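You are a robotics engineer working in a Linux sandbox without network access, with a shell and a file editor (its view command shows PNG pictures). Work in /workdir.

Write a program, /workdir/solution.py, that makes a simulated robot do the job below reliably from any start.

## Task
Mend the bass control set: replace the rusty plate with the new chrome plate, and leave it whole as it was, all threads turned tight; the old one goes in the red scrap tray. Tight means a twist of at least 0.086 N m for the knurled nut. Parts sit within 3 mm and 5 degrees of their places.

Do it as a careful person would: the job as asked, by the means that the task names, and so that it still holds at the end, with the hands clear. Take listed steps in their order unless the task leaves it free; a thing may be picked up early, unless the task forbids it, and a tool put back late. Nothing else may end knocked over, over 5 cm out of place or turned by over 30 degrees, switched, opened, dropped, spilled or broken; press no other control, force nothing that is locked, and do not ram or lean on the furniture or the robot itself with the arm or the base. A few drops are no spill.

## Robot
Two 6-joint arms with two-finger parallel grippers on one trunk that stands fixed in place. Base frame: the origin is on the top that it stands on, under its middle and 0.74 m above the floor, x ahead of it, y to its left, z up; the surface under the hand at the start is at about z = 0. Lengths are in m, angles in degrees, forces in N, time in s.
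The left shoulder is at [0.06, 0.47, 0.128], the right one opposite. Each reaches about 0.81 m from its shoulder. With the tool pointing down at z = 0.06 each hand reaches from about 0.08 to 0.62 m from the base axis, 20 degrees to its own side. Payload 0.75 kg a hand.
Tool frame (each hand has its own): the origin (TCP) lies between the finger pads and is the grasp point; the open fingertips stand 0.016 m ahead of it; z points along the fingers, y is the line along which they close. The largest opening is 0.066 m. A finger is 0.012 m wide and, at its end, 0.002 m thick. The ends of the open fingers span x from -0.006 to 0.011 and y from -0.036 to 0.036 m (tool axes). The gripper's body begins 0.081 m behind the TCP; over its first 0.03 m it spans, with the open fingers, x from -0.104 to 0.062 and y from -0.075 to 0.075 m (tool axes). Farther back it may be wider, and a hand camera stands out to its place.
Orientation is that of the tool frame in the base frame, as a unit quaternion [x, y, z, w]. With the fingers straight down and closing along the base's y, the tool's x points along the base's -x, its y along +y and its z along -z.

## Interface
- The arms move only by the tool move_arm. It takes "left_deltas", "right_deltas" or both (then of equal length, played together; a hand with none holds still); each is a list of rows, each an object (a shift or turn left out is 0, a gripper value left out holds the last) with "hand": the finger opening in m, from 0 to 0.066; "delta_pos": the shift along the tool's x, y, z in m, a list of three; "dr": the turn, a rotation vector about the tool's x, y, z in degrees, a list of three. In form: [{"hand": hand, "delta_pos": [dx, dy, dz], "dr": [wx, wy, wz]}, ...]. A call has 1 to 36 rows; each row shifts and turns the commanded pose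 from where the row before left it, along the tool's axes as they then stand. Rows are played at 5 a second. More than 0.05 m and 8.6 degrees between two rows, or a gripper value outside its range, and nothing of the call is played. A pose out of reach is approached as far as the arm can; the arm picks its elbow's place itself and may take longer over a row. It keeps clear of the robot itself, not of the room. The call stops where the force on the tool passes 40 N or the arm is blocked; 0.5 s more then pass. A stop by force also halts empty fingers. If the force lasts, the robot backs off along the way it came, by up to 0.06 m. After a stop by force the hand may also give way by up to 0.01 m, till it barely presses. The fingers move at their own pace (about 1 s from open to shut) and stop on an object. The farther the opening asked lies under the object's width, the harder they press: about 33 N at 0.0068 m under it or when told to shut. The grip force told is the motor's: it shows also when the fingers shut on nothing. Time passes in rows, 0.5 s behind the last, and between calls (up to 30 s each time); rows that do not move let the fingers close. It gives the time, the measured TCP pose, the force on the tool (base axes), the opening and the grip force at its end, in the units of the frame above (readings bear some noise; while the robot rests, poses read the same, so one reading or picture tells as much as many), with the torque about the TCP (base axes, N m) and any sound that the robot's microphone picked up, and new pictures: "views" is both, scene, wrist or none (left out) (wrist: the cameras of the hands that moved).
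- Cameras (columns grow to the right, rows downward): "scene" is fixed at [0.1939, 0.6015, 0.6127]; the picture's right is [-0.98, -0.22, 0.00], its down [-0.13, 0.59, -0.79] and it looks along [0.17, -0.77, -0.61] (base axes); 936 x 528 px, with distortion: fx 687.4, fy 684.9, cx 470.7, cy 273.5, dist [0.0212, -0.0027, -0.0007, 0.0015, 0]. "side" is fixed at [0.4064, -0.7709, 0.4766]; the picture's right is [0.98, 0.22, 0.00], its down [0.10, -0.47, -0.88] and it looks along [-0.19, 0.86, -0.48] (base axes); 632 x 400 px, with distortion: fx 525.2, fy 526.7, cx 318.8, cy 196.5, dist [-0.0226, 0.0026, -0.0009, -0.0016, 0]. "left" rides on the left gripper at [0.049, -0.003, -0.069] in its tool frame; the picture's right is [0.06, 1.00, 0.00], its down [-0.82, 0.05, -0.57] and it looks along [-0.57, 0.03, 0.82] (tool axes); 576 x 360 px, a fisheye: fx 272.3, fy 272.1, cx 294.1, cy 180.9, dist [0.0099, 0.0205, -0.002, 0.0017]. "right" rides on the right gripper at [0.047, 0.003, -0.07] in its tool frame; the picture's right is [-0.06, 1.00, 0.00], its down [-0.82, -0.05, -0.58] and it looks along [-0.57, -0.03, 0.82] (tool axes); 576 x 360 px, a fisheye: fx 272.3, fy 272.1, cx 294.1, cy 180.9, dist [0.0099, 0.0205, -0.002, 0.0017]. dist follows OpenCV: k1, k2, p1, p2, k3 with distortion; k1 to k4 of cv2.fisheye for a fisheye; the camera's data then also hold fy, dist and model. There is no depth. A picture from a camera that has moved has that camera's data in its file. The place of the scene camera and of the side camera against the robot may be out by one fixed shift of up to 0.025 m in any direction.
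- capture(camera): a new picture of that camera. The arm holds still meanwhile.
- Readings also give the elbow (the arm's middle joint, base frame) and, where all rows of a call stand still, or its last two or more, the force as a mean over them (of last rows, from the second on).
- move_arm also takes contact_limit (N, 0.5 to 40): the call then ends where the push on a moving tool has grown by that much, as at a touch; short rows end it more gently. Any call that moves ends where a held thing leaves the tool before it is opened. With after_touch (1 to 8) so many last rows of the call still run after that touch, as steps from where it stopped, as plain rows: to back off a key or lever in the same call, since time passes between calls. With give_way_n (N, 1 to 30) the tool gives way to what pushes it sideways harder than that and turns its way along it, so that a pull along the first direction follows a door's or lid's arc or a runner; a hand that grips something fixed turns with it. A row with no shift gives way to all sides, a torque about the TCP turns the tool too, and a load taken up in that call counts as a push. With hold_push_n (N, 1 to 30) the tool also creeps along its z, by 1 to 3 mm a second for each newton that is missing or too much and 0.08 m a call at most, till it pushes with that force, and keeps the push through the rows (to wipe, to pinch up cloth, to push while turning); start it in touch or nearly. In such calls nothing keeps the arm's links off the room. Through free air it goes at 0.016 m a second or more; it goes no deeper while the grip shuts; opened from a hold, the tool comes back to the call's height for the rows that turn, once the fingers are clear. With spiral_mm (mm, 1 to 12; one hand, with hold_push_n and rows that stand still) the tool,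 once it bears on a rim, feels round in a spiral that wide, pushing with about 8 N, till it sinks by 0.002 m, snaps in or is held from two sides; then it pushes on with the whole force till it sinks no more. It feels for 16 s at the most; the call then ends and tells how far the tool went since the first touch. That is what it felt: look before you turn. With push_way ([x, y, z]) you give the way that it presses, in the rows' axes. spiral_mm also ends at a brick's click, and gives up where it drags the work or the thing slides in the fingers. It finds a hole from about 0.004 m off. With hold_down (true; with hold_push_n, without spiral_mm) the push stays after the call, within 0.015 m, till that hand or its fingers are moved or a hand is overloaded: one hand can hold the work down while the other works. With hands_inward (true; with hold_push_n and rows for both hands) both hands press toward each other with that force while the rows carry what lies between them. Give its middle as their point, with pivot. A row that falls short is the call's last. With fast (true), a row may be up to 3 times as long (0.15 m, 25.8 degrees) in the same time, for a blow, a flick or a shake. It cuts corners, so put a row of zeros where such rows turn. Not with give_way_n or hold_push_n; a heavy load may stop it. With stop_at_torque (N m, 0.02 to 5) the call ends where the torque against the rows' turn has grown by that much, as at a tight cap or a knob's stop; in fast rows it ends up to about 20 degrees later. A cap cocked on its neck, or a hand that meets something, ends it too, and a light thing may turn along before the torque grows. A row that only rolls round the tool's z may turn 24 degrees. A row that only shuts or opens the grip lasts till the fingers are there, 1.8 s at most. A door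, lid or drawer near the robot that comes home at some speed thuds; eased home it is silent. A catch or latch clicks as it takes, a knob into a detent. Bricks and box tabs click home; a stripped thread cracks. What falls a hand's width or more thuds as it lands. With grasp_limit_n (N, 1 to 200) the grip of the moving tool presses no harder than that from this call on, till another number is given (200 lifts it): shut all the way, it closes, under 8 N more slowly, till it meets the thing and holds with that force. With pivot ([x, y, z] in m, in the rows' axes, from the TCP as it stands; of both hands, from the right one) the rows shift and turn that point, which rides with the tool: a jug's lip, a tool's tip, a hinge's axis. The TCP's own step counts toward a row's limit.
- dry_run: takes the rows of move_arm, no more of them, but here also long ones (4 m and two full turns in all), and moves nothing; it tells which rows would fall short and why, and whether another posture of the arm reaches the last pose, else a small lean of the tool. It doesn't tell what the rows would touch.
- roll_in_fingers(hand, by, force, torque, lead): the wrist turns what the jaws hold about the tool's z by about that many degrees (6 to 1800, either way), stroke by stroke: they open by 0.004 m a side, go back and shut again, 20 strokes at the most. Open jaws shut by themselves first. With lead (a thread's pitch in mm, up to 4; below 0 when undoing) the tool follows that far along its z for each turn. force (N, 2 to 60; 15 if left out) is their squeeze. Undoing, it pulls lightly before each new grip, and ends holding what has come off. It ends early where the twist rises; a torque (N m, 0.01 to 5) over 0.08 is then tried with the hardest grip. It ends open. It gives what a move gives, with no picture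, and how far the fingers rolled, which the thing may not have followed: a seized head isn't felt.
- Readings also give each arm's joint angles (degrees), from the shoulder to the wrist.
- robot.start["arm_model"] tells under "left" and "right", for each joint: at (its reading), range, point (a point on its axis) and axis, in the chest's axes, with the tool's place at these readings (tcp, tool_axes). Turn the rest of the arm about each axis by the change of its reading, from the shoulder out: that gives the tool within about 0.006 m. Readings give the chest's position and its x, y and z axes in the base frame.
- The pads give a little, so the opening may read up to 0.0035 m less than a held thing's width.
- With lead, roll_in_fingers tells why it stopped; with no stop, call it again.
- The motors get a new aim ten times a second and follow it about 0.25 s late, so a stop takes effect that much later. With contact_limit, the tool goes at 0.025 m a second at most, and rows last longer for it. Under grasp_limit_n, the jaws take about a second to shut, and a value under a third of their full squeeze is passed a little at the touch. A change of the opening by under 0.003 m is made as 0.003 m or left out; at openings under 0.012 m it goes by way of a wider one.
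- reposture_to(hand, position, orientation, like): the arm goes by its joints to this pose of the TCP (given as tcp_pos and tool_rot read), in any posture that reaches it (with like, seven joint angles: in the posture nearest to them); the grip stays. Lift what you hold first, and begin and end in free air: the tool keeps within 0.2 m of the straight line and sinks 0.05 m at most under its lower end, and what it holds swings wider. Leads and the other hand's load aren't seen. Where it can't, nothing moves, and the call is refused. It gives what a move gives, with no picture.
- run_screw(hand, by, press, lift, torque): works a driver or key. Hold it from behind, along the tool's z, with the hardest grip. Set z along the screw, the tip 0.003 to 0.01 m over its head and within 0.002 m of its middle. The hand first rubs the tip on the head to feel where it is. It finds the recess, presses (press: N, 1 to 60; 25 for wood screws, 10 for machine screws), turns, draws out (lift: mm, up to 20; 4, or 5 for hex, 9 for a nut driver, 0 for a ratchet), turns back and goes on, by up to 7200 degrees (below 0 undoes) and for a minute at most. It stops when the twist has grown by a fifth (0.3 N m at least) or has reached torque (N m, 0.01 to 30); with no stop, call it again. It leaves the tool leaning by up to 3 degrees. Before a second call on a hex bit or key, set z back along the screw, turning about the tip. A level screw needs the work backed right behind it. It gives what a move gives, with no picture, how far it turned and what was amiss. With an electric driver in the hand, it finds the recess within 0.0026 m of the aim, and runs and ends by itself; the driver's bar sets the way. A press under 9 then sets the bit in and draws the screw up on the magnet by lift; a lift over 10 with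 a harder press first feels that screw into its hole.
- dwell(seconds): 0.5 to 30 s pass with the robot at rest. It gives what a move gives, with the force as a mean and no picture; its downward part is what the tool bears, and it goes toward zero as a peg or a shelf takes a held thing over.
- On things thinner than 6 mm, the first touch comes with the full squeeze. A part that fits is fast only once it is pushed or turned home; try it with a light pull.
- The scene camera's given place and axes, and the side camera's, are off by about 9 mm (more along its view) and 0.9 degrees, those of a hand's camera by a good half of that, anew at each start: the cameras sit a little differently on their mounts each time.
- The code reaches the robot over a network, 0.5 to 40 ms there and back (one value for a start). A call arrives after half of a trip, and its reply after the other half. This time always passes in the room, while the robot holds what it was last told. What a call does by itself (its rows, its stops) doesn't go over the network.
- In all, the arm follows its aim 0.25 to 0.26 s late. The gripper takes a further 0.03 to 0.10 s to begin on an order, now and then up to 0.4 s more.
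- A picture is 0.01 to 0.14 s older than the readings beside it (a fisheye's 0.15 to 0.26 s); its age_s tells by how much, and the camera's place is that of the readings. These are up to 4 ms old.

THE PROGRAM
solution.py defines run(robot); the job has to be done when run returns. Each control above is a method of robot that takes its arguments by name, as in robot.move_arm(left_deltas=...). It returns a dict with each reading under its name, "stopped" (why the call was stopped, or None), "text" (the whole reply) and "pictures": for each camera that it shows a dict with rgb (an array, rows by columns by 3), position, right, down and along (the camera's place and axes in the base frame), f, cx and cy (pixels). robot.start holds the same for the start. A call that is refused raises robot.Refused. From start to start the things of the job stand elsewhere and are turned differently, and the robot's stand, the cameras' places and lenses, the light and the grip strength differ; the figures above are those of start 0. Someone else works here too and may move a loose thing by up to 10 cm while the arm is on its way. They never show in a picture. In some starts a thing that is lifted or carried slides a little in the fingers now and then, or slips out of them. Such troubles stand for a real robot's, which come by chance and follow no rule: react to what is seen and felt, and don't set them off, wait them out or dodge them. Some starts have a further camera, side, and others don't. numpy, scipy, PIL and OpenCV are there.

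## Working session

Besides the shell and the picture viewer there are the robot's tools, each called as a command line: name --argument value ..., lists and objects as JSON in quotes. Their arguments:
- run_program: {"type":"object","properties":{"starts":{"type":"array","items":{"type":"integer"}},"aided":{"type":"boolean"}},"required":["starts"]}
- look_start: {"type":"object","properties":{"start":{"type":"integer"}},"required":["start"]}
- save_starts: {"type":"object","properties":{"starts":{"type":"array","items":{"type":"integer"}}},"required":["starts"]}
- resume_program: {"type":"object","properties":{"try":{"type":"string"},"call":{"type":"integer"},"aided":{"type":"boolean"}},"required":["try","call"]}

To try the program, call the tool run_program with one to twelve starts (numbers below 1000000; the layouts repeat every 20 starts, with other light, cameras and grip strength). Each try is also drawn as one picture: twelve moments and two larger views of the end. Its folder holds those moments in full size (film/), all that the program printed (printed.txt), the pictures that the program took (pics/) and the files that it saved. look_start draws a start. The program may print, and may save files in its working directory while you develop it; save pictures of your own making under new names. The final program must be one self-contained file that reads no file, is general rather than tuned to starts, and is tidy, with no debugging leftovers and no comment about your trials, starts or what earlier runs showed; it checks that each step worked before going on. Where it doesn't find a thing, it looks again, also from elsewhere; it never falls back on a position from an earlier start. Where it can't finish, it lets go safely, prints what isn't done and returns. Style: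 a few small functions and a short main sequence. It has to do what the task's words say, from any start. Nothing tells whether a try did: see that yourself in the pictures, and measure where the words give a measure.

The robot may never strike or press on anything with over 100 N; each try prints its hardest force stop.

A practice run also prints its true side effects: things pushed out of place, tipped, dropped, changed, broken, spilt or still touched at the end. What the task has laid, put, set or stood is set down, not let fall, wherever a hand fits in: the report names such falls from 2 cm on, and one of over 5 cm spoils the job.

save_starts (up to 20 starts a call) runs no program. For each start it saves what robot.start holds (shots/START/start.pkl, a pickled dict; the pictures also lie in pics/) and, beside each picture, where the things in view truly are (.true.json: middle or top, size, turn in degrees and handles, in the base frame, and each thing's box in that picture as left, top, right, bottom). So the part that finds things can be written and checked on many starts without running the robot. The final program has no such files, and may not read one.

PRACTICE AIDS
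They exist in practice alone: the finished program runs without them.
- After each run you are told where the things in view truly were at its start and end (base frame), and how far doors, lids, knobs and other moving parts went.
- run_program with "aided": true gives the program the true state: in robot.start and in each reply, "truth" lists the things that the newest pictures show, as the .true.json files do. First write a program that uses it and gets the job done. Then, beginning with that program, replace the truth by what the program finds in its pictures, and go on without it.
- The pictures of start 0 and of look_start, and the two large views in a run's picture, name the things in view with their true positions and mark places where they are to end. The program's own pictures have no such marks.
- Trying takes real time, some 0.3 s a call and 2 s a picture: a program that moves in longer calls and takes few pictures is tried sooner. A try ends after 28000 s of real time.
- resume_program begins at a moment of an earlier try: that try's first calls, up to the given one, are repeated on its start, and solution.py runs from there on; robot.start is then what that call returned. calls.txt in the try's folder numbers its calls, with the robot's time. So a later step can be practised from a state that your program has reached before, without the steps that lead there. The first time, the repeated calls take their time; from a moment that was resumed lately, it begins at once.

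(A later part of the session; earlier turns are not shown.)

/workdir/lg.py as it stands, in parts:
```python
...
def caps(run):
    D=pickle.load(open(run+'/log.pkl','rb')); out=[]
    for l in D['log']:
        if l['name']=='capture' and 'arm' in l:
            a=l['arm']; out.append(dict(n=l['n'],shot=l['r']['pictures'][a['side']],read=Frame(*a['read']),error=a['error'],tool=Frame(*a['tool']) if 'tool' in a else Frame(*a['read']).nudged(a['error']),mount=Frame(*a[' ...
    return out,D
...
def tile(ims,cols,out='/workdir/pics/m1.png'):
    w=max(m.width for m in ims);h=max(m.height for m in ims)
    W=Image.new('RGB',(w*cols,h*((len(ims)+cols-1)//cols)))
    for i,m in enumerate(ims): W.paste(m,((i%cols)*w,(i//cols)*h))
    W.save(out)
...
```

```bash
cd /workdir; cat src/d_job.py
```

```text
# ---------------------------------------------------------------- knobs and nuts

STROKE = 270              # degrees that the wrist turns between two grips
NUT_OPENING = 0.026
CLEARANCE = 0.0022        # of the turning fingertips over the plate
TIGHT = 0.086             # N m
LEANS = 0, 16, -16, 23, -23, 30, -30
BODY = grid(np.linspace(-0.104, 0.062, 18), np.linspace(-0.075, 0.075, 16), [-0.078])   # the gripper's front


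def fit_small(picture, kind, camera, thing, between=None):
    """Correct a knob's or nut's frame across its axis; between is the gap that it shows through."""
    if kind is KNOB:
        layer, edges = picture.light, knob_outline(thing.inner(camera.position))
    else:
        layer, edges = picture.blue, nut_outline()
    if between:
        edges = edges[:, abs(edges[0, :, 1]) < between / 2 - 0.0025]
    return fit_outline(picture, layer, camera, thing, edges, [0.003, 0.002, 1e-5, 0.01, 0.01, 0.01], (6, 4, 3, 2))


def look_at_load(arm):
    """Where a held knob or nut sits in the fingers, if the picture tells."""
    load, met = fit_small(arm.picture(), arm.held.kind, arm.mount, arm.load, between=arm["gripper_width"])
    return load if met > 0.4 else arm.load


def clutter(picture, thing, x, y):
    """The share of these points round a frame that is seen to be other than bare table."""
    return (plan_view([picture], "table", thing.outer(grid(x, y, [0]))) < -0.5).mean()


def locate(bench, part):
    """Learn where a knob or nut stands on the table, from a hand over it that leans as far as it has to."""
    def grip(thing):
        goals = [Frame(thing.position, bench.base.axes) @ small_load(lean=lean).inverse() for lean in LEANS]
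        return next((goal for goal in goals if bench.arm.reaches(goal, margin=0.012)), goals[0])

    part.place = hover(bench.arm, part.kind, part.place, grip, bench.lookalikes(part))


def park(bench, part):
    """Stand the held knob or nut on a free place on the table."""
    arm = bench.arm
    around = np.linspace(-0.024, 0.024, 13)
    for spot in free_spots(bench, part):
        goal = arm.grip_at(spot)
        arm.travel(goal)
        if clutter(arm.picture(), spot, around, 1.3 * around) < 0.05:
            arm.align(goal)
            if arm.touch(goal) < 0.006:
                part.place = levelled(arm.tool @ arm.load, 0)
                arm.let_go(SMALL_OPENING)
                return locate(bench, part)
    raise Trouble(f"there is no room for the {part.kind.name}")


def clears_set(base, goal):
    """Whether the open fingers and the gripper's body stay clear of the set with the hand at goal."""
    points = base.inner(goal.outer(np.r_[finger_outline(SMALL_OPENING)[0], BODY]))
    heights = np.where(outside(CHROME, points) < 0.005, KNOB_TOP, BASE_TOP)
    return (points[:, 2] > heights)[outside(BASE, points) < 0.001].all()


def choose_small_grip(bench, thing):
    """A round thing's frame, turned as the hand with most room would be, and its frame in that hand; or None."""
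    picture, square = bench.arm.picture(), Frame(thing.position, bench.base.axes)
    along, across = np.linspace(-0.016, 0.016, 9), np.outer([-1, 1], np.linspace(0.016, 0.032, 5)).ravel()
    costs = {(angle, lean): clutter(picture, spun(square, angle), along, across) + abs(angle) / 400 + abs(lean) / 100
             for angle in range(-90, 91, 30) for lean in LEANS}
    for angle, lean in sorted(costs, key=costs.get):
        goal = spun(square, angle) @ small_load(lean=lean).inverse()
        if clears_set(bench.base, goal) and bench.arm.reaches(goal, margin=0.008):
            return spun(square, angle), small_load(lean=lean)


def get_over(bench, part):
    """Bring a hand that reaches it over a knob or nut on the table. Returns the part's frame, turned as the hand is."""
    def rank(arm):
        return arm.stretch(over(upright_grip(part.place))) > REACH, norm(part.seat.position - arm.shoulder)

    for arm in sorted(bench.arms, key=rank):
        bench.use(arm).fingers(SMALL_OPENING)
        locate(bench, part)
        grip = choose_small_grip(bench, part.place)
        if grip:
            thing, arm.load = grip
            return hover(arm, part.kind, thing, arm.grip_at, bench.lookalikes(part))
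    raise Trouble(f"the {part.kind.name} is out of reach")


def pick_up(bench, part):
    """Take a knob or nut from the table, with the fingertips close to its foot."""
    thing = get_over(bench, part)
    arm, kind = bench.arm, part.kind
    arm.align(arm.grip_at(thing))
    arm.glide(raised(arm.grip_at(thing), 0.035))
    picture = arm.picture()
    thing, score = find([picture], kind, thing, 0.008)
    thing, met = fit_small(picture, kind, arm.tool @ arm.mount, thing)
    if score < kind.least or met < 0.25:
        raise Trouble(f"the {kind.name} does not stand under the hand")
    if not arm.skim(arm.grip_at(thing), kind.height / 5):
        raise Trouble(f"the fingers did not get beside the {kind.name}")
    if not arm.grasp(kind):
        raise Trouble(f"the fingers missed the {kind.name}")
    arm.held, arm.load = part, Frame(arm.tool.inner(thing.position) * [1, 0, 1], arm.load.axes)
    arm.glide(raised(arm.tool, 0.01))
    arm.load = spun(look_at_load(arm), wrapped(part.place.yaw - thing.yaw) * (kind is KNOB))


def lower_on_shaft(bench, seat, slack):
    """Thread the held knob or nut over its shaft, till it bears within slack of the seat."""
    arm = bench.arm
    if norm(arm.load.axes[:2, 2]) > 0.1 or not arm.reaches(arm.grip_at(seat)):
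        raise Trouble(f"this grip does not bring the {arm.held.kind.name} to its shaft")
    for x, y in MM * np.array([[0, 0], [0, 0], [-1.3, 0], [1.3, 0], [0, -1.3], [0, 1.3]]):
        goal = arm.grip_at(seat.nudged([x, y, 0, 0, 0, 0]))
        approach(bench, goal)
        arm.descend(raised(goal, SHAFT_TOP + 0.003 - seat.position[2]), within=0.0008)
        if arm.touch(goal) < slack:
            return
        arm.relax()
    raise Trouble(f"the {arm.held.kind.name} did not go over its shaft")


def grasp_on_shaft(arm, part):
    """Shut the fingers on a part that is on the set."""
    if not arm.grasp(part.kind):
        raise Trouble(f"the {part.kind.name} is not between the fingers")
    part.place = None


def pull_knob(bench, knob):
    arm = bench.nearest_arm(knob.seat)
    arm.load = small_load(0.002)
    goal = arm.grip_at(knob.seat)
    arm.fingers(SMALL_OPENING)
    approach(bench, goal)
    if not arm.descend(goal, within=0.002):
        raise Trouble("the fingers did not get beside the knob")
    arm.relax()
    grasp_on_shaft(arm, knob)
    if not arm.glide(raised(arm.tool, 0.013), push=25) or not arm.grips(KNOB):
        raise Trouble("the knob did not come off")
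    arm.held = knob
    arm.glide(raised(arm.tool, 0.003))


def push_knob(bench, knob):
    arm = bench.arm
    lower_on_shaft(bench, knob.seat, slack=0.006)
    if "snap" not in arm.reply["text"]:
        arm.press(KNOB_FOOT + TIP - 0.004, push=22)
    if "snap" not in arm.reply["text"]:
        raise Trouble("the knob did not snap home")
    knob.place = arm.held = None
    arm.let_go(SMALL_OPENING)


def stroke_start(arm, seat, wrist_turn):
    """The seat, turned so that a hand that holds a nut on it has its wrist at that angle."""
    return spun(seat, wrist_turn - arm.wrist_turn(upright_grip(seat)))


def get_round_nut(bench, nut, wrist_turn):
    """Bring the open fingers round a nut on its shaft, just clear of the plate, which they feel for."""
    arm = bench.nearest_arm(nut.seat)
    goal = upright_grip(stroke_start(arm, nut.seat, wrist_turn))
    arm.fingers(NUT_OPENING)
    approach(bench, goal)
    if not arm.skim(goal, CLEARANCE):
        raise Trouble("the fingers did not get beside the nut")
    return arm


def regrip(arm, nut, wrist_turn, height=CLEARANCE):
    """Let the nut go, turn the wrist to the start of a stroke, and take the nut again."""
    arm.fingers(NUT_OPENING)
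    arm.roll(arm.wrist_turn(arm.tool) - wrist_turn)
    arm.shift(0.6 * (nut.seat.outer(height * UP) - arm.tool.outer([GRIP_X, 0, TIP])))
    grasp_on_shaft(arm, nut)


def turn_nut(arm, nut, angle):
    """Turn a nut that is on its shaft, where it cannot fall. Tells whether the fingers still have it."""
    arm.held = None
    nut.wound += angle
    return arm.roll(angle) and arm["gripper_width"] > NUT.half[0]


def undo_nut(bench, nut):
    arm = get_round_nut(bench, nut, -STROKE / 2)
    for _ in range(14):
        regrip(arm, nut, -STROKE / 2, CLEARANCE + 0.003 * np.clip(1 - nut.wound / THREAD_TURN, 0, 1))
        if turn_nut(arm, nut, -STROKE) and nut.wound < 0:
            arm.load = small_load(arm.tool.position[2] - TIP - THREAD_TOP)
            if arm.glide(raised(arm.tool, 0.004), step=0.0015) and arm.glide(raised(arm.tool, 0.008)) and arm.grips(NUT):
                arm.held = nut
                arm.glide(raised(arm.tool, 0.006))
                return
            arm = get_round_nut(bench, nut, -STROKE / 2)
    raise Trouble("the nut did not come off")


def start_nut(bench, nut):
    arm = bench.arm
    lower_on_shaft(bench, levelled(stroke_start(arm, nut.seat, STROKE / 2), THREAD_TOP), slack=0.008)
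    nut.place, nut.wound, nut.twists = None, 0, []
    turn_nut(arm, nut, STROKE)
    arm.let_go(NUT_OPENING)


def tighten_stroke(arm, nut):
    """One stroke in short steps. Tells whether the twist has risen well over that of the free nut."""
    excess = 0
    while arm.wrist_turn(arm.tool) > -STROKE / 2 and turn_nut(arm, nut, 10):
        nut.twists.append(arm["torque"][2])
        excess = max(excess + nut.twists[-1] - np.median(nut.twists) - TIGHT, 0)
        if excess > 2 * TIGHT:
            return True
    return excess > TIGHT and arm["gripper_width"] < NUT.half[0]


def tighten_nut(bench, nut):
    """Run the nut down in whole strokes, and feel for the plate in the last ones."""
    arm = get_round_nut(bench, nut, STROKE / 2)
    while nut.wound < 2 * THREAD_TURN:
        regrip(arm, nut, STROKE / 2)
        if nut.wound + 2 * STROKE < THREAD_TURN:
            turn_nut(arm, nut, STROKE)
            nut.twists.append(arm["torque"][2])
        elif tighten_stroke(arm, nut):
            arm.fingers(NUT_OPENING)
            arm.let_go(NUT_OPENING)
            return
    raise Trouble("the nut does not get tight")


# ---------------------------------------------------------------- plates

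PLATE_OPENING = 0.046


def either_way(arm, thing, load):
    """The hand's frame that has a plate at thing, whichever way round it reaches best; or None."""
    goals = [spun(thing, angle) @ load.inverse() for angle in (0, 180)]
    goals.sort(key=lambda goal: arm.stretch(goal) + 1e-4 * abs(arm.wrist_turn(goal)))
    return next((goal for goal in goals if arm.reaches(goal)), None)


def plate_goal(arm, thing):
    goal = either_way(arm, thing, arm.load)
    if goal is None:
        raise Trouble("the plate's place is out of reach")
    return goal


def choose_plate_grip(bench, part, place):
    """Set to work the arm, with the most upright hand, that can bring a plate from there to where it belongs."""
    places = place, raised(bench.tray, 0.01) if part is bench.rusty else part.seat
    bench.arm.retire()
    for lean in (0, 8, -8, 16, -16, 24, -24):
        for arm in sorted(bench.arms, key=lambda arm: sum(norm(place.position - arm.shoulder) for place in places)):
            if all(either_way(arm, place, plate_load(lean)) for place in places):
                bench.use(arm).load = plate_load(lean)
                arm.fingers(PLATE_OPENING)
                return arm
    raise Trouble("no arm reaches both of the plate's places")


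def across_tray(arm, tray):
    """Where the hand sees the tray past the plate that it carries."""
    goal = plate_goal(arm, raised(tray, 0.01))
    view = raised(rolled(goal, 90 * np.sign(arm.wrist_turn(goal))), 0.13)
    return arm.within_reach(view @ Frame([0.015, 0, 0], np.eye(3)))


def pull_plate(arm, part, goal, height):
    """Take a plate that lies on the pots with the hand at goal, and draw it up over the shafts to that height."""
    if not arm.glide(goal) and arm.tool.position[2] > goal.position[2] + 0.006:
        raise Trouble(f"the fingers did not get beside the {part.kind.name}")
    arm.relax()
    grasp_on_shaft(arm, part)
    if not arm.glide(raised(arm.tool, height), push=18) or not arm.grips(part.kind):
        raise Trouble(f"the {part.kind.name} did not come off")
    arm.held = part


def lift_plate(bench, part):
    arm = choose_plate_grip(bench, part, part.seat)
    goal = plate_goal(arm, part.seat)
    approach(bench, goal)
    pull_plate(arm, part, goal, 0.028)


def lay_in_tray(bench, rusty):
    arm = bench.arm
    bench.tray = hover(arm, TRAY, bench.tray, lambda tray: across_tray(arm, tray))
    goal = plate_goal(arm, raised(bench.tray, 0.01))
    arm.travel(goal)
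    if arm.touch(goal) > 0.012:
        raise Trouble("the rusty plate did not go down into the tray")
    rusty.place = levelled(arm.tool @ arm.load, 0)
    arm.let_go(0.038)
    picture = arm.picture()
    plate, score = find([picture], RUSTY, rusty.place, 0.03)
    beside = plate.outer(grid([-0.021, 0.021], np.linspace(-0.07, 0.07, 8), [0.004]))
    if score < RUSTY.least or plan_view([picture], "red", beside).sum() <= 0:
        raise Trouble("the rusty plate does not lie in the tray")


def look_at_plate(arm, kind, plate, spread):
    """Correct the frame of a plate under the hand, which is good to about spread in its own axes."""
    picture = arm.picture()
    camera, origin = plate.inverse() @ arm.tool @ arm.mount, Frame(np.zeros(3), np.eye(3))
    layer = picture.blue if kind.holes else picture.rust
    seen, met = fit_outline(picture, layer, camera, origin, plate_outline(), spread, (14, 14, 10, 6, 3, 2, 2))
    if met < 0.4:
        raise Trouble(f"the {kind.name} is no longer under the hand")
    return plate @ seen


def look_at_held_plate(arm, picture):
    """Where the chrome plate sits in the fingers, if the picture tells."""
    load, met = fit_outline(picture, picture.blue, arm.mount, arm.load, plate_outline(),
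                            [0.002, 0.0007, 0.003, 1, 4, 1.5], (12, 8, 5, 3, 2, 2))
    return load if met > 0.35 else arm.load


def look_at_laid_plate(bench, seat):
    """The frame of the chrome plate, once it has been let go on the pots."""
    picture = approach(bench, upright_grip(bench.base))
    plate, met = fit_outline(picture, picture.blue, picture.tool @ picture.mount, seat, plate_outline(holes=()),
                             [0.002, 0.002, 0.006, 2, 4, 1.5], (14, 10, 6, 3, 2, 2))
    if met < 0.5:
        raise Trouble("the chrome plate does not lie on the pots")
    return plate


def pick_up_plate(bench, part):
    """Take a plate from where it lies, as deep between the fingers as what is under it allows."""
    arm, kind = choose_plate_grip(bench, part, part.place), part.kind
    part.place = hover(arm, kind, part.place, lambda plate: plate_goal(arm, plate))
    plate = plate_goal(arm, part.place) @ arm.load
    plate = look_at_plate(arm, kind, plate, [0.005, 0.005, 0.01, 3, 0.7, 3])
    arm.align(arm.grip_at(plate))
    arm.glide(arm.grip_at(raised(plate, 0.03)))
    plate = look_at_plate(arm, kind, plate, [0.002, 0.002, 0.003, 1, 0.5, 1])
    if not arm.glide(arm.grip_at(plate), push=3.5):
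        arm.load = arm.tool.inverse() @ plate
    arm.relax()
    if not arm.grasp(kind):
        raise Trouble(f"the fingers missed the {kind.name}")
    arm.held = part
    arm.glide(raised(arm.tool, 0.015))
    if part is bench.chrome:
        arm.load = look_at_held_plate(arm, arm.picture())


def seat_chrome_plate(bench, chrome):
    """Lower the plate over the shafts and let it slide down the bushings; where it catches, shift it."""
    arm = bench.arm
    seat = plate_goal(arm, chrome.seat) @ arm.load
    arm.rise()
    arm.shift([min(seat.position[0] - arm.tool.position[0], 0), 0, 0])
    load = look_at_held_plate(arm, approach(bench, arm.grip_at(seat)))
    if norm(load.position - arm.load.position) > 0.0014:
        arm.load = load
    goal = arm.grip_at(seat)
    for _ in range(6):
        arm.descend(raised(goal, 0.026), within=0.0008)
        arm.glide(raised(goal, 0.013))
        if arm.tool.position[2] > goal.position[2] + 0.02:
            raise Trouble("the chrome plate did not go over the shafts")
        chrome.fell_at(seat)
        arm.let_go(PLATE_OPENING)
        plate = look_at_laid_plate(bench, seat)
        if plate.position[2] < seat.position[2] + 0.0022:
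            chrome.place = None
            return
        arm.travel(goal)
        pull_plate(arm, chrome, raised(goal, plate.position[2] - seat.position[2]), 0.028)
        goal = seat @ levelled(plate, seat.position[2]).inverse() @ goal
    raise Trouble("the chrome plate does not go down on the pots")


# ---------------------------------------------------------------- the job

def back_off(bench):
    """After a trouble: take the hand up and away, and stand a held knob or nut on the table."""
    arm = bench.arm
    if not arm.held:
        arm.let_go(arm["gripper_width"] + 0.01 if arm["gripper_width"] < 0.025 else PLATE_OPENING)
    elif arm.held.kind in (KNOB, NUT):
        park(bench, arm.held)
    else:
        arm.relax()
        arm.rise()


def persist(bench, step, *arguments):
    """Do a step; after a trouble, back off and take it up again from how things then stand."""
    for attempt in range(10):
        try:
            if attempt:
                back_off(bench)
            return step(bench, *arguments)
        except Trouble as trouble:
            last = trouble
    raise last


def take(bench, part):
    """Get a part into the hand, from where it lies or from its seat. One that fell over that is sought there first."""
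    off_seat, off_table = {"knob": (pull_knob, pick_up), "nut": (undo_nut, pick_up)}.get(
        part.kind.name, (lift_plate, pick_up_plate))
    if bench.arm.held is not part:
        seated, part.over_seat = part.over_seat or not part.place, False
        (off_seat if seated else off_table)(bench, part)


def carry(bench, part, put):
    take(bench, part)
    put(bench, part)


def fit_nut(bench, nut):
    """Start a nut and tighten it; one that has been spinning without getting tight is started afresh."""
    if nut.wound >= 2 * THREAD_TURN:
        nut.wound = THREAD_TURN
        carry(bench, nut, park)
    if nut.place:
        carry(bench, nut, start_nut)
    tighten_nut(bench, nut)


def steps(bench):
    """The job in order: what each step does, its function and its arguments."""
    knobs, nuts = list(enumerate(bench.knobs, 1)), list(enumerate(bench.nuts, 1))[::-1]
    return ([(f"pull knob {n} off", carry, knob, park) for n, knob in knobs]
            + [(f"undo nut {n}", carry, nut, park) for n, nut in nuts]
            + [("lay the rusty plate in the tray", carry, bench.rusty, lay_in_tray)]
            + [("fit the chrome plate", carry, bench.chrome, seat_chrome_plate)]
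            + [(f"fit and tighten nut {n}", fit_nut, nut) for n, nut in nuts]
            + [(f"push knob {n} on", carry, knob, push_knob) for n, knob in knobs])


def clear_hands(bench):
    """Set down whatever is still held, where it came from, and take the hand away."""
    arm, part = bench.arm, bench.arm.held
    with suppress(Trouble, arm.robot.Refused):
        if part:
            goal = arm.grip_at(part.place or part.seat)
            arm.travel(goal)
            arm.glide(raised(goal, -0.02))
        if arm.tool.position[2] < CRUISE - 0.01:
            arm.let_go(PLATE_OPENING)
        arm.retire()


def run(robot):
    bench = Bench(robot)
    to_do = [("the whole job",)]
    try:
        persist(bench, survey)
        to_do = steps(bench)
        while to_do:
            persist(bench, *to_do[0][1:])
            del to_do[0]
        print("The chrome plate is fitted, its nuts are tight, the knobs are on and the rusty plate is in the tray.")
    except (Trouble, robot.Refused) as trouble:
        print(f"Stopped, as {trouble}. Not done: {'; '.join(step[0] for step in to_do)}.")
    clear_hands(bench)
```

```bash
cd /workdir; cat lg.py ed.py mk.sh exp/harness.py; ls; ls runs | tail -30; ls shots
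```

```text
import sys,glob,pickle,numpy as np
from PIL import Image, ImageDraw
for f in sorted(glob.glob('/workdir/src/*.py')): exec(open(f).read())
np.set_printoptions(precision=2,suppress=True,linewidth=200)
def caps(run):
    D=pickle.load(open(run+'/log.pkl','rb')); out=[]
    for l in D['log']:
        if l['name']=='capture' and 'arm' in l:
            a=l['arm']; out.append(dict(n=l['n'],shot=l['r']['pictures'][a['side']],read=Frame(*a['read']),error=a['error'],tool=Frame(*a['tool']) if 'tool' in a else Frame(*a['read']).nudged(a['error']),mount=Frame(*a['mount']),opening=a['opening'],side=a['side'],held=a.get('held',(0,0)),tint=a.get('tint')))
    return out,D
def overlay(shot,pts,met=None,s=3,crop=None):
    im=Image.fromarray(shot['rgb']).resize((576*s,360*s),Image.BICUBIC); d=ImageDraw.Draw(im)
    for i,p in enumerate(pts):
        x,y=(p+0.5)*s; d.ellipse([x-1.5,y-1.5,x+1.5,y+1.5],fill=(0,255,0) if met is None or met[i] else (255,0,255))
    return im.crop([c*s for c in crop]) if crop else im
def tile(ims,cols,out='/workdir/pics/m1.png'):
    w=max(m.width for m in ims);h=max(m.height for m in ims)
    W=Image.new('RGB',(w*cols,h*((len(ims)+cols-1)//cols)))
    for i,m in enumerate(ims): W.paste(m,((i%cols)*w,(i//cols)*h))
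    W.save(out)
def pic(c): return Picture(c['shot'],c['tool'],c['mount'],c['opening'],c['held'],c.get('tint'))
def sub(f,a,b,n=1):
    f='/workdir/'+f
    s=open(f).read(); assert s.count(a)>=1,(f,a); assert n==0 or s.count(a)==n,(f,a,s.count(a)); open(f,'w').write(s.replace(a,b))
def between(f,a,b,new):
    f='/workdir/'+f
    s=open(f).read(); i=s.index(a); j=s.index(b,i) if b else len(s); open(f,'w').write(s[:i]+new+s[j:])
#!/bin/bash
cd /workdir; cat src/*.py exp/harness.py "$@" > solution.py; python3 -m py_compile solution.py

import pickle as _pk, os as _os, traceback as _tb, time as _time
np.set_printoptions(precision=2,suppress=True,linewidth=200)
LOG=[]; ARMS={}; TRACE=[]; SPY=[None]; BENCH=[None]; DEPTH=[0]
_init=Arm.__init__
def _init2(s,robot,side): _init(s,robot,side); ARMS[side]=s
Arm.__init__=_init2
_binit=Bench.__init__
def _binit2(s,robot): _binit(s,robot); BENCH[0]=s
Bench.__init__=_binit2
def tr(*a): TRACE.append('%4d %s'%(SPY[0].n,'  '*DEPTH[0])+' '.join(str(x) for x in a))
def _plain(v):
    if isinstance(v,Frame): return ('F',v.position,v.axes)
    if isinstance(v,Kind): return ('K',v.name,v.height)
    if isinstance(v,Arm): return ('A',v.side)
    if isinstance(v,Part): return ('Q',_plain(vars(v)))
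    if isinstance(v,Picture): return ('P',v.shot,_plain(v.tool),_plain(v.mount),v.opening,v.held,v.tint)
    if isinstance(v,dict): return {k:_plain(x) for k,x in v.items()}
    if isinstance(v,list): return [_plain(x) for x in v]
    if isinstance(v,tuple): return ('T',[_plain(x) for x in v])
    return v
def _live(v):
    if isinstance(v,tuple):
        if v[0]=='F': return Frame(v[1],v[2])
        if v[0]=='K':
            return [k for k in globals().values() if isinstance(k,Kind) and k.name==v[1]][0]
        if v[0]=='A': return ARMS[v[1]]
        if v[0]=='Q': q=Part(None,None); vars(q).update(_live(v[1])); return q
        if v[0]=='P': return Picture(v[1],_live(v[2]),_live(v[3]),*v[4:])
        return tuple(_live(x) for x in v[1])
    if isinstance(v,dict): return {k:_live(x) for k,x in v.items()}
    if isinstance(v,list): return [_live(x) for x in v]
    return v
_pinit=Picture.__init__
def _pinit2(s,shot,*a): _pinit(s,shot,*a); s.shot=shot
Picture.__init__=_pinit2
STATES={}
def _snap():
    b=BENCH[0]
    STATES[SPY[0].n]=dict(bench=_plain(vars(b)),arms={a.side:_plain({k:v for k,v in vars(a).items() if k not in('robot','reply')}) for a in b.arms})
def restore(robot,run,n):
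    S=_pk.load(open('/workdir/runs/%s/log.pkl'%run,'rb'))['states'][n]; robot.n=n
    b=Bench.__new__(Bench); BENCH[0]=b
    for side in S['arms']: a=Arm.__new__(Arm); a.robot=robot; ARMS[side]=a
    for side,v in S['arms'].items(): vars(ARMS[side]).update(_live(v)); ARMS[side].note(robot.dwell(seconds=0.5))
    vars(b).update(_live(S['bench']))
    for a in b.arms:
        if isinstance(a.held,Part): a.held=[p for p in b.knobs+b.nuts+[b.rusty,b.chrome] if p.kind.name==a.held.kind.name and norm(p.seat.position-a.held.seat.position)<1e-6][0]
    return b
def go_on(bench,first,last=None):
    for _,*step in steps(bench)[first:last]: persist(bench,*step)
    bench.arm.retire()
class Spy:
    def __init__(s,robot): s._r=robot; s.start=robot.start; s.Refused=robot.Refused; s.n=0; SPY[0]=s
    def __getattr__(s,name):
        f=getattr(s._r,name)
        def call(**k):
            r=f(**k); s.n+=1
            rec=dict(n=s.n,name=name,k=k,r=dict(r))
            if name=='capture':
                a=ARMS.get(k['camera'])
                if a is not None: rec['arm']=dict(read=(a.read.position,a.read.axes),tool=(a.tool.position,a.tool.axes),error=a.error.copy(),mount=(a.mount.position,a.mount.axes),opening=a['gripper_width'],side=a.side,held=tuple(a.held.kind.half) if a.held else (0,0),tint=a.tint,load=(a.load.position,a.load.axes) if a.load else None)
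            LOG.append(rec)
            if name=='dry_run':
                if 'short' in r['text']: tr('[dry]',r['text'][:160].replace('\n',' / '))
            elif name!='capture' and text(r): tr('[%s] %s'%(name,text(r)[:200]))
            return r
        return call
def truth(robot,name): return [t for t in robot.start['truth'] if t['name']==name]
def text(r): return ' / '.join(l for l in r['text'].split('\n') if l and not l.startswith(('left_','right_','chest','time','left joints','right joints')))
def mm(v): return (np.asarray(v)*1000).round(1)
def err(a): return np.r_[a.error*[1e3,1e3,1e3,1,1,1],turn_vector(a.twist.axes)[2]].round(1)
def fr(f): return '%s %s'%(mm(f.position),turn_vector(f.axes@(DOWN if f.axes[2,2]<0 else np.eye(3))).round(1))
def state(a): return '%s tip %s F %s w %.1f'%(a.side[0],mm(a.tool.outer([GRIP_X,0,TIP])),np.array(a['wrist_force']).round(0),a['gripper_width']*1e3)
def _wrap(owner,name,say):
    f=getattr(owner,name) if owner else globals().get(name)
    if f is None: return
    def g(*a,**k):
        r=f(*a,**k); m=say(r,*a,**k)
        if m: tr(name,m)
        return r
    setattr(owner,name,g) if owner else globals().__setitem__(name,g)
def _step(name):
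    f=globals().get(name)
    if f is None: return
    def g(*a,**k):
        if DEPTH[0]==0 and BENCH[0] and BENCH[0].chrome and name!='survey': _snap()
        tr('>>',name,*[x.kind.name+str(mm(x.seat.position[1])) for x in a if isinstance(x,Part)]); DEPTH[0]+=1
        try: return f(*a,**k)
        except Trouble as e:
            if not getattr(e,"told",0): e.told=1; tr("!!",name,repr(e)); "slipped" in str(e) and "PLAN" in globals() or print(SPY[0].n,name,repr(e))
            raise
        finally: DEPTH[0]-=1
    globals()[name]=g
_wrap(None,'find',lambda r,p,k,near,rad,*a,**kw:'%s r%d %s d %s s %.2f'%(k.name,rad*1e3,fr(r[0]),mm(r[0].position-near.position)[:2],r[1]))
_wrap(None,'fit_base',lambda r,p,*a:'%s d %s'%(r[1],(r[0].beyond(p.tool)*[1e3,1e3,1e3,1,1,1]).round(1)))
_wrap(None,'fit_outline',lambda r,p,l,c,t,*a:'%s d %s q %.2f'%(fr(r[0]),(r[0].beyond(t)*[1e3,1e3,1e3,1,1,1]).round(1),r[1]))
_wrap(None,'fit_mount',lambda r,*a:'%.2f'%r[1])
_wrap(None,'measure_base',lambda r,*a:fr(r))
_wrap(Arm,'correct',lambda r,a,t:'%s %s'%(a.side[0],err(a)))
_wrap(Arm,'glide',lambda r,a,g,*x,**k:'%s miss %s %s'%(r,(a.tool.beyond(g)*[1e3,1e3,1e3,1,1,1]).round(1),state(a)))
_wrap(Arm,'press',lambda r,a,h,*x,**k:'dz %.1f %s'%((a.tool.position[2]-h)*1e3,state(a)))
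_wrap(Arm,'touch',lambda r,*a,**k:'%.1f'%(r*1e3))
_wrap(Arm,'grasp',lambda r,a,k:'%s %s'%(r,state(a)))
_wrap(Arm,'roll',lambda r,a,x,**k:'%d tz %.2f j %d %s'%(x,a['torque'][2],a['joint angles'][6],state(a)) if a['gripper_width']<0.02 else '')
for _n in 'survey carry park pick_up pull_knob push_knob undo_nut fit_nut scrap_rusty_plate fit_chrome_plate search approach hover choose_plate_grip start_nut tighten_nut pick_up_plate lift_plate lay_in_tray seat_chrome_plate back_off stand_up'.split(): _step(_n)
_run=run
def run(robot):
    spy=Spy(robot); t0=_time.time()
    try: globals().get('main',_run)(spy)
    except Trouble as e: print("END",repr(e))
    except Exception: print(_tb.format_exc()[-500:]); tr(_tb.format_exc())
    finally:
        print('calls',spy.n,'real',round(_time.time()-t0))
        _pk.dump(dict(log=LOG,start=dict(robot.start),states=STATES),open('log.pkl','wb')); open('trace.txt','w').write('\n'.join(TRACE)+'\n')
__pycache__
blk.pkl
corr.pkl
ed.py
exp
index.pkl
lg.py
mk.sh
mkindex.py
mont.py
mounts.pkl
old
pics
plot.py
runs
shots
solution.py
src
start0
stash_bare.pkl
stash_chrome.pkl
stash_down.pkl
stash_hover.pkl
stash_nut.pkl
stash_nutoff.pkl
stash_seat.pkl
t_age.py
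t_axis.py
t_bias.py
t_blk0.py
t_cams.py
t_col.py
t_err.py
t_errs.py
t_fing0.py
t_fing1.py
t_fp.py
t_fr.py
t_fr2.py
t_fr3.py
t_gl.py
t_held.py
t_knob.py
t_knobv.py
t_kp.py
t_kscore.py
t_list.py
t_log.py
t_lvl.py
t_nut.py
t_nutv.py
t_plate.py
t_ring.py
t_ring2.py
t_rusty.py
t_search.py
t_seat.py
t_stat.py
t_sv.py
t_touch.py
t_tray.py
t_trk.py
vis0.py
047_start63
047_start64
047_start65
048_start5
049_start65
050_start65
051_start0
051_start1
051_start10
051_start14
051_start15
051_start16
051_start17
051_start19
051_start2
051_start3
051_start4
051_start5
052_start66
052_start67
052_start68
052_start69
052_start70
052_start71
052_start72
052_start73
052_start74
052_start75
052_start76
052_start77
0
1
10
11
12
13
14
15
16
17
18
19
2
3
4
5
6
7
8
9
```

```bash
cd /workdir; cat > t_expo.py <<'E'
from lg import *
import glob,os
for run in sorted(glob.glob('runs/047_*')+glob.glob('runs/052_*')+glob.glob('runs/039_*')+glob.glob('runs/04[0-5]_*')):
    if not os.path.exists(run+'/log.pkl'): continue
    try: C,D=caps(run)
    except Exception as e: print(run,e); continue
    s=run[5:]
    for side in('left','right'):
        cs=[c for c in C if c['side']==side]
        if len(cs)<2: continue
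        c=cs[1]; some=c['shot']['rgb'][::4,::4].reshape(-1,3).astype(float)
        bright=some[some[:,1]>0.7*np.percentile(some[:,1],90)]
        un=bright[bright.max(1)<250]
        clip=[(x['shot']['rgb'].max(2)>=253).mean() for x in cs]
        s+=' | %s med %s t %s un %s clip %.2f max %.2f'%(side[0],np.median(bright,0).astype(int),np.median(bright/bright[:,1:2],0)[::2],np.median(un/un[:,1:2],0)[::2] if len(un) else None,1-len(un)/len(bright),max(clip))
    print(s)
E
python3 t_expo.py
```

```text
039_start42 | l med [196 194 178] t [1.01 0.92] un [1.01 0.92] clip 0.01 max 0.02 | r med [166 160 142] t [1.04 0.89] un [1.04 0.89] clip 0.00 max 0.00
039_start43 | l med [155 149 132] t [1.04 0.89] un [1.04 0.89] clip 0.00 max 0.01 | r med [164 157 138] t [1.04 0.88] un [1.04 0.88] clip 0.00 max 0.00
039_start44 | l med [160 151 126] t [1.06 0.84] un [1.06 0.84] clip 0.00 max 0.00 | r med [189 177 149] t [1.06 0.84] un [1.06 0.84] clip 0.00 max 0.00
039_start45 | l med [171 163 138] t [1.05 0.84] un [1.05 0.84] clip 0.00 max 0.03 | r med [179 168 143] t [1.07 0.85] un [1.07 0.85] clip 0.00 max 0.00
039_start46 | l med [156 155 143] t [1.01 0.92] un [1.01 0.92] clip 0.01 max 0.00 | r med [184 176 156] t [1.04 0.88] un [1.04 0.88] clip 0.00 max 0.00
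039_start47 | l med [168 158 131] t [1.06 0.83] un [1.07 0.83] clip 0.02 max 0.02 | r med [194 178 148] t [1.09 0.83] un [1.09 0.83] clip 0.00 max 0.00
039_start48 | l med [204 194 171] t [1.05 0.88] un [1.05 0.88] clip 0.02 max 0.06 | r med [189 169 145] t [1.11 0.86] un [1.11 0.86] clip 0.00 max 0.00
039_start49 | l med [216 197 168] t [1.09 0.85] un [1.09 0.85] clip 0.03 max 0.05 | r med [219 208 178] t [1.05 0.85] un [1.05 0.85] clip 0.00 max 0.00
039_start50 | l med [186 170 144] t [1.09 0.84] un [1.09 0.84] clip 0.00 max 0.04 | r med [183 170 145] t [1.07 0.85] un [1.07 0.85] clip 0.00 max 0.00
039_start51 | l med [174 174 156] t [0.99 0.89] un [0.99 0.89] clip 0.02 max 0.03 | r med [192 187 168] t [1.03 0.9 ] un [1.03 0.9 ] clip 0.00 max 0.00
039_start52 | l med [194 187 168] t [1.04 0.9 ] un [1.04 0.9 ] clip 0.01 max 0.02 | r med [176 176 159] t [1.  0.9] un [1.  0.9] clip 0.00 max 0.00
039_start53 | l med [185 180 163] t [1.03 0.91] un [1.03 0.91] clip 0.00 max 0.03 | r med [176 179 167] t [0.98 0.93] un [0.98 0.93] clip 0.00 max 0.00
040_start0 | l med [171 161 137] t [1.06 0.86] un [1.06 0.86] clip 0.00 max 0.00 | r med [197 187 166] t [1.05 0.89] un [1.05 0.89] clip 0.00 max 0.00
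040_start1 | l med [163 154 135] t [1.06 0.88] un [1.06 0.88] clip 0.00 max 0.00 | r med [205 192 167] t [1.07 0.87] un [1.07 0.87] clip 0.00 max 0.01
040_start2 | l med [160 149 126] t [1.07 0.85] un [1.07 0.85] clip 0.00 max 0.00 | r med [180 167 143] t [1.08 0.85] un [1.08 0.85] clip 0.00 max 0.00
040_start3 | l med [165 153 130] t [1.08 0.84] un [1.08 0.84] clip 0.00 max 0.00 | r med [195 183 157] t [1.06 0.85] un [1.06 0.85] clip 0.00 max 0.00
040_start4 | l med [158 153 134] t [1.03 0.87] un [1.03 0.87] clip 0.00 max 0.00 | r med [166 161 140] t [1.03 0.87] un [1.03 0.87] clip 0.00 max 0.00
040_start5 | l med [188 172 143] t [1.1  0.83] un [1.1  0.83] clip 0.01 max 0.00 | r med [181 171 142] t [1.05 0.83] un [1.05 0.83] clip 0.00 max 0.00
041_start42
042_start42
043_start42
044_start42 | r med [165 159 143] t [1.04 0.89] un [1.04 0.89] clip 0.00 max 0.00
045_start0 | l med [171 161 137] t [1.06 0.86] un [1.06 0.86] clip 0.00 max 0.00 | r med [197 187 166] t [1.05 0.89] un [1.05 0.89] clip 0.00 max 0.00
045_start1 | l med [163 153 135] t [1.06 0.88] un [1.06 0.88] clip 0.00 max 0.00 | r med [205 192 168] t [1.07 0.87] un [1.07 0.87] clip 0.00 max 0.06
045_start12 | l med [182 175 153] t [1.04 0.88] un [1.04 0.88] clip 0.01 max 0.03 | r med [179 169 148] t [1.06 0.87] un [1.06 0.87] clip 0.00 max 0.00
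045_start13 | l med [188 177 153] t [1.06 0.86] un [1.06 0.86] clip 0.00 max 0.02 | r med [188 182 162] t [1.03 0.89] un [1.03 0.89] clip 0.00 max 0.00
045_start3 | l med [165 152 130] t [1.08 0.84] un [1.08 0.84] clip 0.00 max 0.01 | r med [196 184 157] t [1.06 0.85] un [1.06 0.85] clip 0.00 max 0.00
045_start4 | l med [158 153 134] t [1.03 0.87] un [1.03 0.87] clip 0.00 max 0.01 | r med [166 161 140] t [1.03 0.87] un [1.03 0.87] clip 0.00 max 0.00
045_start7 | l med [167 162 150] t [1.03 0.92] un [1.03 0.92] clip 0.02 max 0.02 | r med [164 158 145] t [1.04 0.92] un [1.04 0.92] clip 0.00 max 0.00
045_start9 | l med [195 177 143] t [1.1  0.81] un [1.1  0.81] clip 0.02 max 0.01 | r med [183 164 134] t [1.12 0.82] un [1.12 0.82] clip 0.00 max 0.00
047_start54 | l med [179 167 138] t [1.07 0.82] un [1.07 0.82] clip 0.00 max 0.01 | r med [183 169 138] t [1.09 0.82] un [1.09 0.82] clip 0.00 max 0.00
047_start55 | l med [159 152 133] t [1.04 0.87] un [1.04 0.87] clip 0.00 max 0.02 | r med [185 179 155] t [1.03 0.87] un [1.03 0.87] clip 0.00 max 0.00
047_start56 | l med [161 156 138] t [1.03 0.88] un [1.03 0.88] clip 0.00 max 0.00 | r med [180 175 161] t [1.03 0.92] un [1.03 0.92] clip 0.00 max 0.00
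047_start57 | l med [183 169 140] t [1.08 0.83] un [1.08 0.83] clip 0.01 max 0.03 | r med [146 141 120] t [1.03 0.85] un [1.03 0.85] clip 0.00 max 0.00
047_start58 | l med [176 161 133] t [1.09 0.83] un [1.09 0.83] clip 0.00 max 0.01 | r med [187 173 146] t [1.09 0.84] un [1.09 0.84] clip 0.00 max 0.00
047_start59 | l med [184 178 153] t [1.03 0.86] un [1.03 0.86] clip 0.01 max 0.03 | r med [183 174 149] t [1.05 0.86] un [1.05 0.86] clip 0.00 max 0.00
047_start60 | l med [167 167 155] t [1.   0.93] un [1.   0.93] clip 0.01 max 0.06 | r med [172 162 138] t [1.06 0.85] un [1.06 0.85] clip 0.00 max 0.00
047_start61 | l med [166 162 143] t [1.03 0.88] un [1.03 0.88] clip 0.00 max 0.02 | r med [161 160 141] t [1.01 0.88] un [1.01 0.88] clip 0.00 max 0.00
047_start62 | l med [208 186 155] t [1.11 0.83] un [1.12 0.83] clip 0.02 max 0.06 | r med [203 189 167] t [1.07 0.88] un [1.07 0.88] clip 0.00 max 0.01
047_start63 | l med [161 160 145] t [1.01 0.9 ] un [1.01 0.9 ] clip 0.00 max 0.03 | r med [180 175 156] t [1.03 0.89] un [1.03 0.89] clip 0.00 max 0.00
047_start64 | l med [172 158 137] t [1.09 0.86] un [1.09 0.86] clip 0.00 max 0.01 | r med [148 135 119] t [1.1  0.88] un [1.1  0.88] clip 0.00 max 0.00
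047_start65 | l med [179 173 146] t [1.04 0.84] un [1.04 0.84] clip 0.01 max 0.03 | r med [190 172 139] t [1.1  0.81] un [1.1  0.81] clip 0.00 max 0.00
052_start66 | l med [174 171 149] t [1.02 0.87] un [1.02 0.87] clip 0.01 max 0.01 | r med [163 162 144] t [1.01 0.89] un [1.01 0.89] clip 0.00 max 0.00
052_start67 | l med [203 202 182] t [1.  0.9] un [1.  0.9] clip 0.03 max 0.10 | r med [179 172 153] t [1.04 0.89] un [1.04 0.89] clip 0.00 max 0.00
052_start68 | l med [207 197 169] t [1.05 0.86] un [1.05 0.86] clip 0.01 max 0.03 | r med [190 177 150] t [1.08 0.85] un [1.08 0.85] clip 0.01 max 0.00
052_start69 | l med [175 162 138] t [1.08 0.85] un [1.08 0.85] clip 0.00 max 0.00 | r med [187 179 155] t [1.05 0.86] un [1.05 0.86] clip 0.00 max 0.00
052_start70 | l med [196 171 142] t [1.14 0.83] un [1.14 0.83] clip 0.01 max 0.05 | r med [169 167 148] t [1.02 0.89] un [1.02 0.89] clip 0.00 max 0.00
052_start71 | l med [154 147 132] t [1.04 0.9 ] un [1.04 0.9 ] clip 0.00 max 0.00 | r med [195 188 167] t [1.04 0.89] un [1.04 0.89] clip 0.00 max 0.00
052_start72 | l med [169 159 134] t [1.06 0.84] un [1.06 0.84] clip 0.00 max 0.02 | r med [170 159 135] t [1.07 0.85] un [1.07 0.85] clip 0.00 max 0.00
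052_start73 | l med [205 191 160] t [1.07 0.84] un [1.07 0.84] clip 0.00 max 0.02 | r med [195 186 162] t [1.05 0.87] un [1.05 0.87] clip 0.00 max 0.00
052_start74 | l med [170 164 145] t [1.04 0.88] un [1.04 0.88] clip 0.00 max 0.02 | r med [161 151 130] t [1.07 0.86] un [1.07 0.86] clip 0.00 max 0.00
052_start75 | l med [185 174 157] t [1.06 0.9 ] un [1.06 0.9 ] clip 0.00 max 0.02 | r med [166 161 143] t [1.03 0.89] un [1.03 0.89] clip 0.00 max 0.00
052_start76 | l med [185 177 153] t [1.04 0.86] un [1.04 0.86] clip 0.02 max 0.01 | r med [171 165 143] t [1.04 0.87] un [1.04 0.87] clip 0.00 max 0.00
052_start77 | l med [177 177 157] t [1.   0.89] un [1.   0.89] clip 0.00 max 0.00 | r med [255 255 227] t [1.   0.89] un [1.07 0.84] clip 0.88 max 0.47
```

```bash
cd /workdir; cat > t_77.py <<'E'
from lg import *
C,D=caps('runs/052_start77')
print([(c['n'],c['side'][0]) for c in C])
ims=[Image.fromarray(D['start']['pictures'][k]['rgb']).resize((480,300)) for k in D['start']['pictures']]
ims+=[Image.fromarray(c['shot']['rgb']).resize((480,300)) for c in C[:16]]
tile(ims[:16],4)
E
python3 t_77.py
```

```text
[(4, 'l'), (7, 'l'), (13, 'r'), (16, 'r'), (25, 'l'), (28, 'l'), (31, 'l'), (34, 'l'), (42, 'r'), (45, 'r'), (48, 'r'), (51, 'r'), (58, 'l'), (62, 'l'), (68, 'r'), (73, 'r'), (109, 'r'), (164, 'r'), (219, 'r'), (274, 'r'), (329, 'r'), (384, 'r'), (439, 'r'), (494, 'r'), (549, 'r'), (604, 'r')]
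```

View /workdir/pics/m1.png

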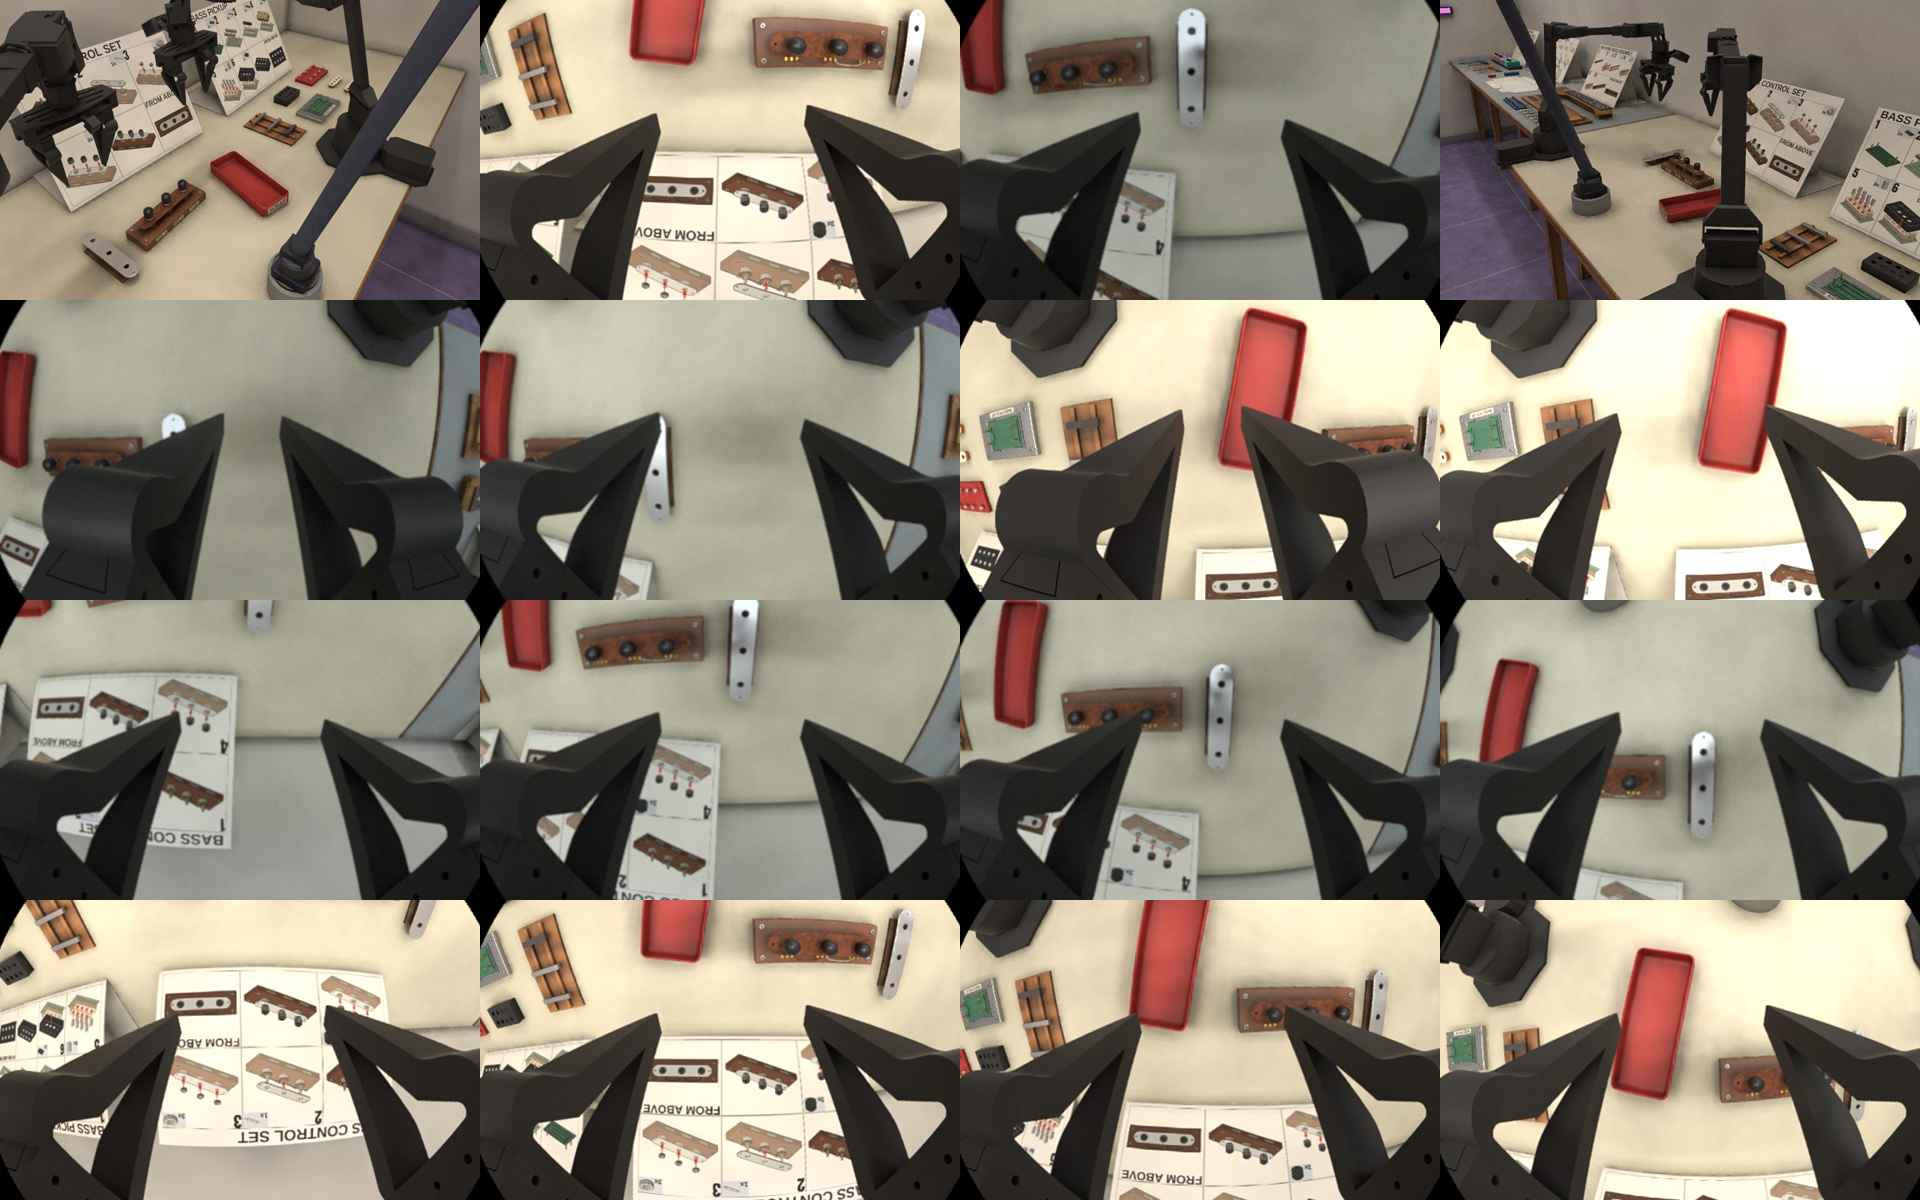

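save_starts --starts '[5000,5001,5002,5003,5004,5005,5006,5007,5008,5009,5010,5011,5012,5013,5014,5015,5016,5017,5018,5019]'

```text
shots/5000: start.pkl, pics/000_scene.true.json, pics/000_right.true.json, pics/000_left.true.json, pics/000_side.true.json
shots/5001: start.pkl, pics/000_scene.true.json, pics/000_right.true.json, pics/000_left.true.json, pics/000_side.true.json
shots/5002: start.pkl, pics/000_scene.true.json, pics/000_right.true.json, pics/000_left.true.json, pics/000_side.true.json
shots/5003: start.pkl, pics/000_scene.true.json, pics/000_right.true.json, pics/000_left.true.json, pics/000_side.true.json
shots/5004: start.pkl, pics/000_scene.true.json, pics/000_right.true.json, pics/000_left.true.json, pics/000_side.true.json
shots/5005: start.pkl, pics/000_scene.true.json, pics/000_right.true.json, pics/000_left.true.json, pics/000_side.true.json
shots/5006: start.pkl, pics/000_scene.true.json, pics/000_right.true.json, pics/000_left.true.json, pics/000_side.true.json
shots/5007: start.pkl, pics/000_scene.true.json, pics/000_right.true.json, pics/000_left.true.json, pics/000_side.true.json
shots/5008: start.pkl, pics/000_scene.true.json, pics/000_right.true.json, pics/000_left.true.json, pics/000_side.true.json
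shots/5009: start.pkl, pics/000_scene.true.json, pics/000_right.true.json, pics/000_left.true.json, pics/000_side.true.json
shots/5010: start.pkl, pics/000_scene.true.json, pics/000_right.true.json, pics/000_left.true.json, pics/000_side.true.json
shots/5011: start.pkl, pics/000_scene.true.json, pics/000_right.true.json, pics/000_left.true.json, pics/000_side.true.json
shots/5012: start.pkl, pics/000_scene.true.json, pics/000_right.true.json, pics/000_left.true.json, pics/000_side.true.json
shots/5013: start.pkl, pics/000_scene.true.json, pics/000_right.true.json, pics/000_left.true.json, pics/000_side.true.json
shots/5014: start.pkl, pics/000_scene.true.json, pics/000_right.true.json, pics/000_left.true.json, pics/000_side.true.json
shots/5015: start.pkl, pics/000_scene.true.json, pics/000_right.true.json, pics/000_left.true.json, pics/000_side.true.json
shots/5016: start.pkl, pics/000_scene.true.json, pics/000_right.true.json, pics/000_left.true.json, pics/000_side.true.json
shots/5017: start.pkl, pics/000_scene.true.json, pics/000_right.true.json, pics/000_left.true.json, pics/000_side.true.json
shots/5018: start.pkl, pics/000_scene.true.json, pics/000_right.true.json, pics/000_left.true.json, pics/000_side.true.json
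shots/5019: start.pkl, pics/000_scene.true.json, pics/000_right.true.json, pics/000_left.true.json, pics/000_side.true.json
```

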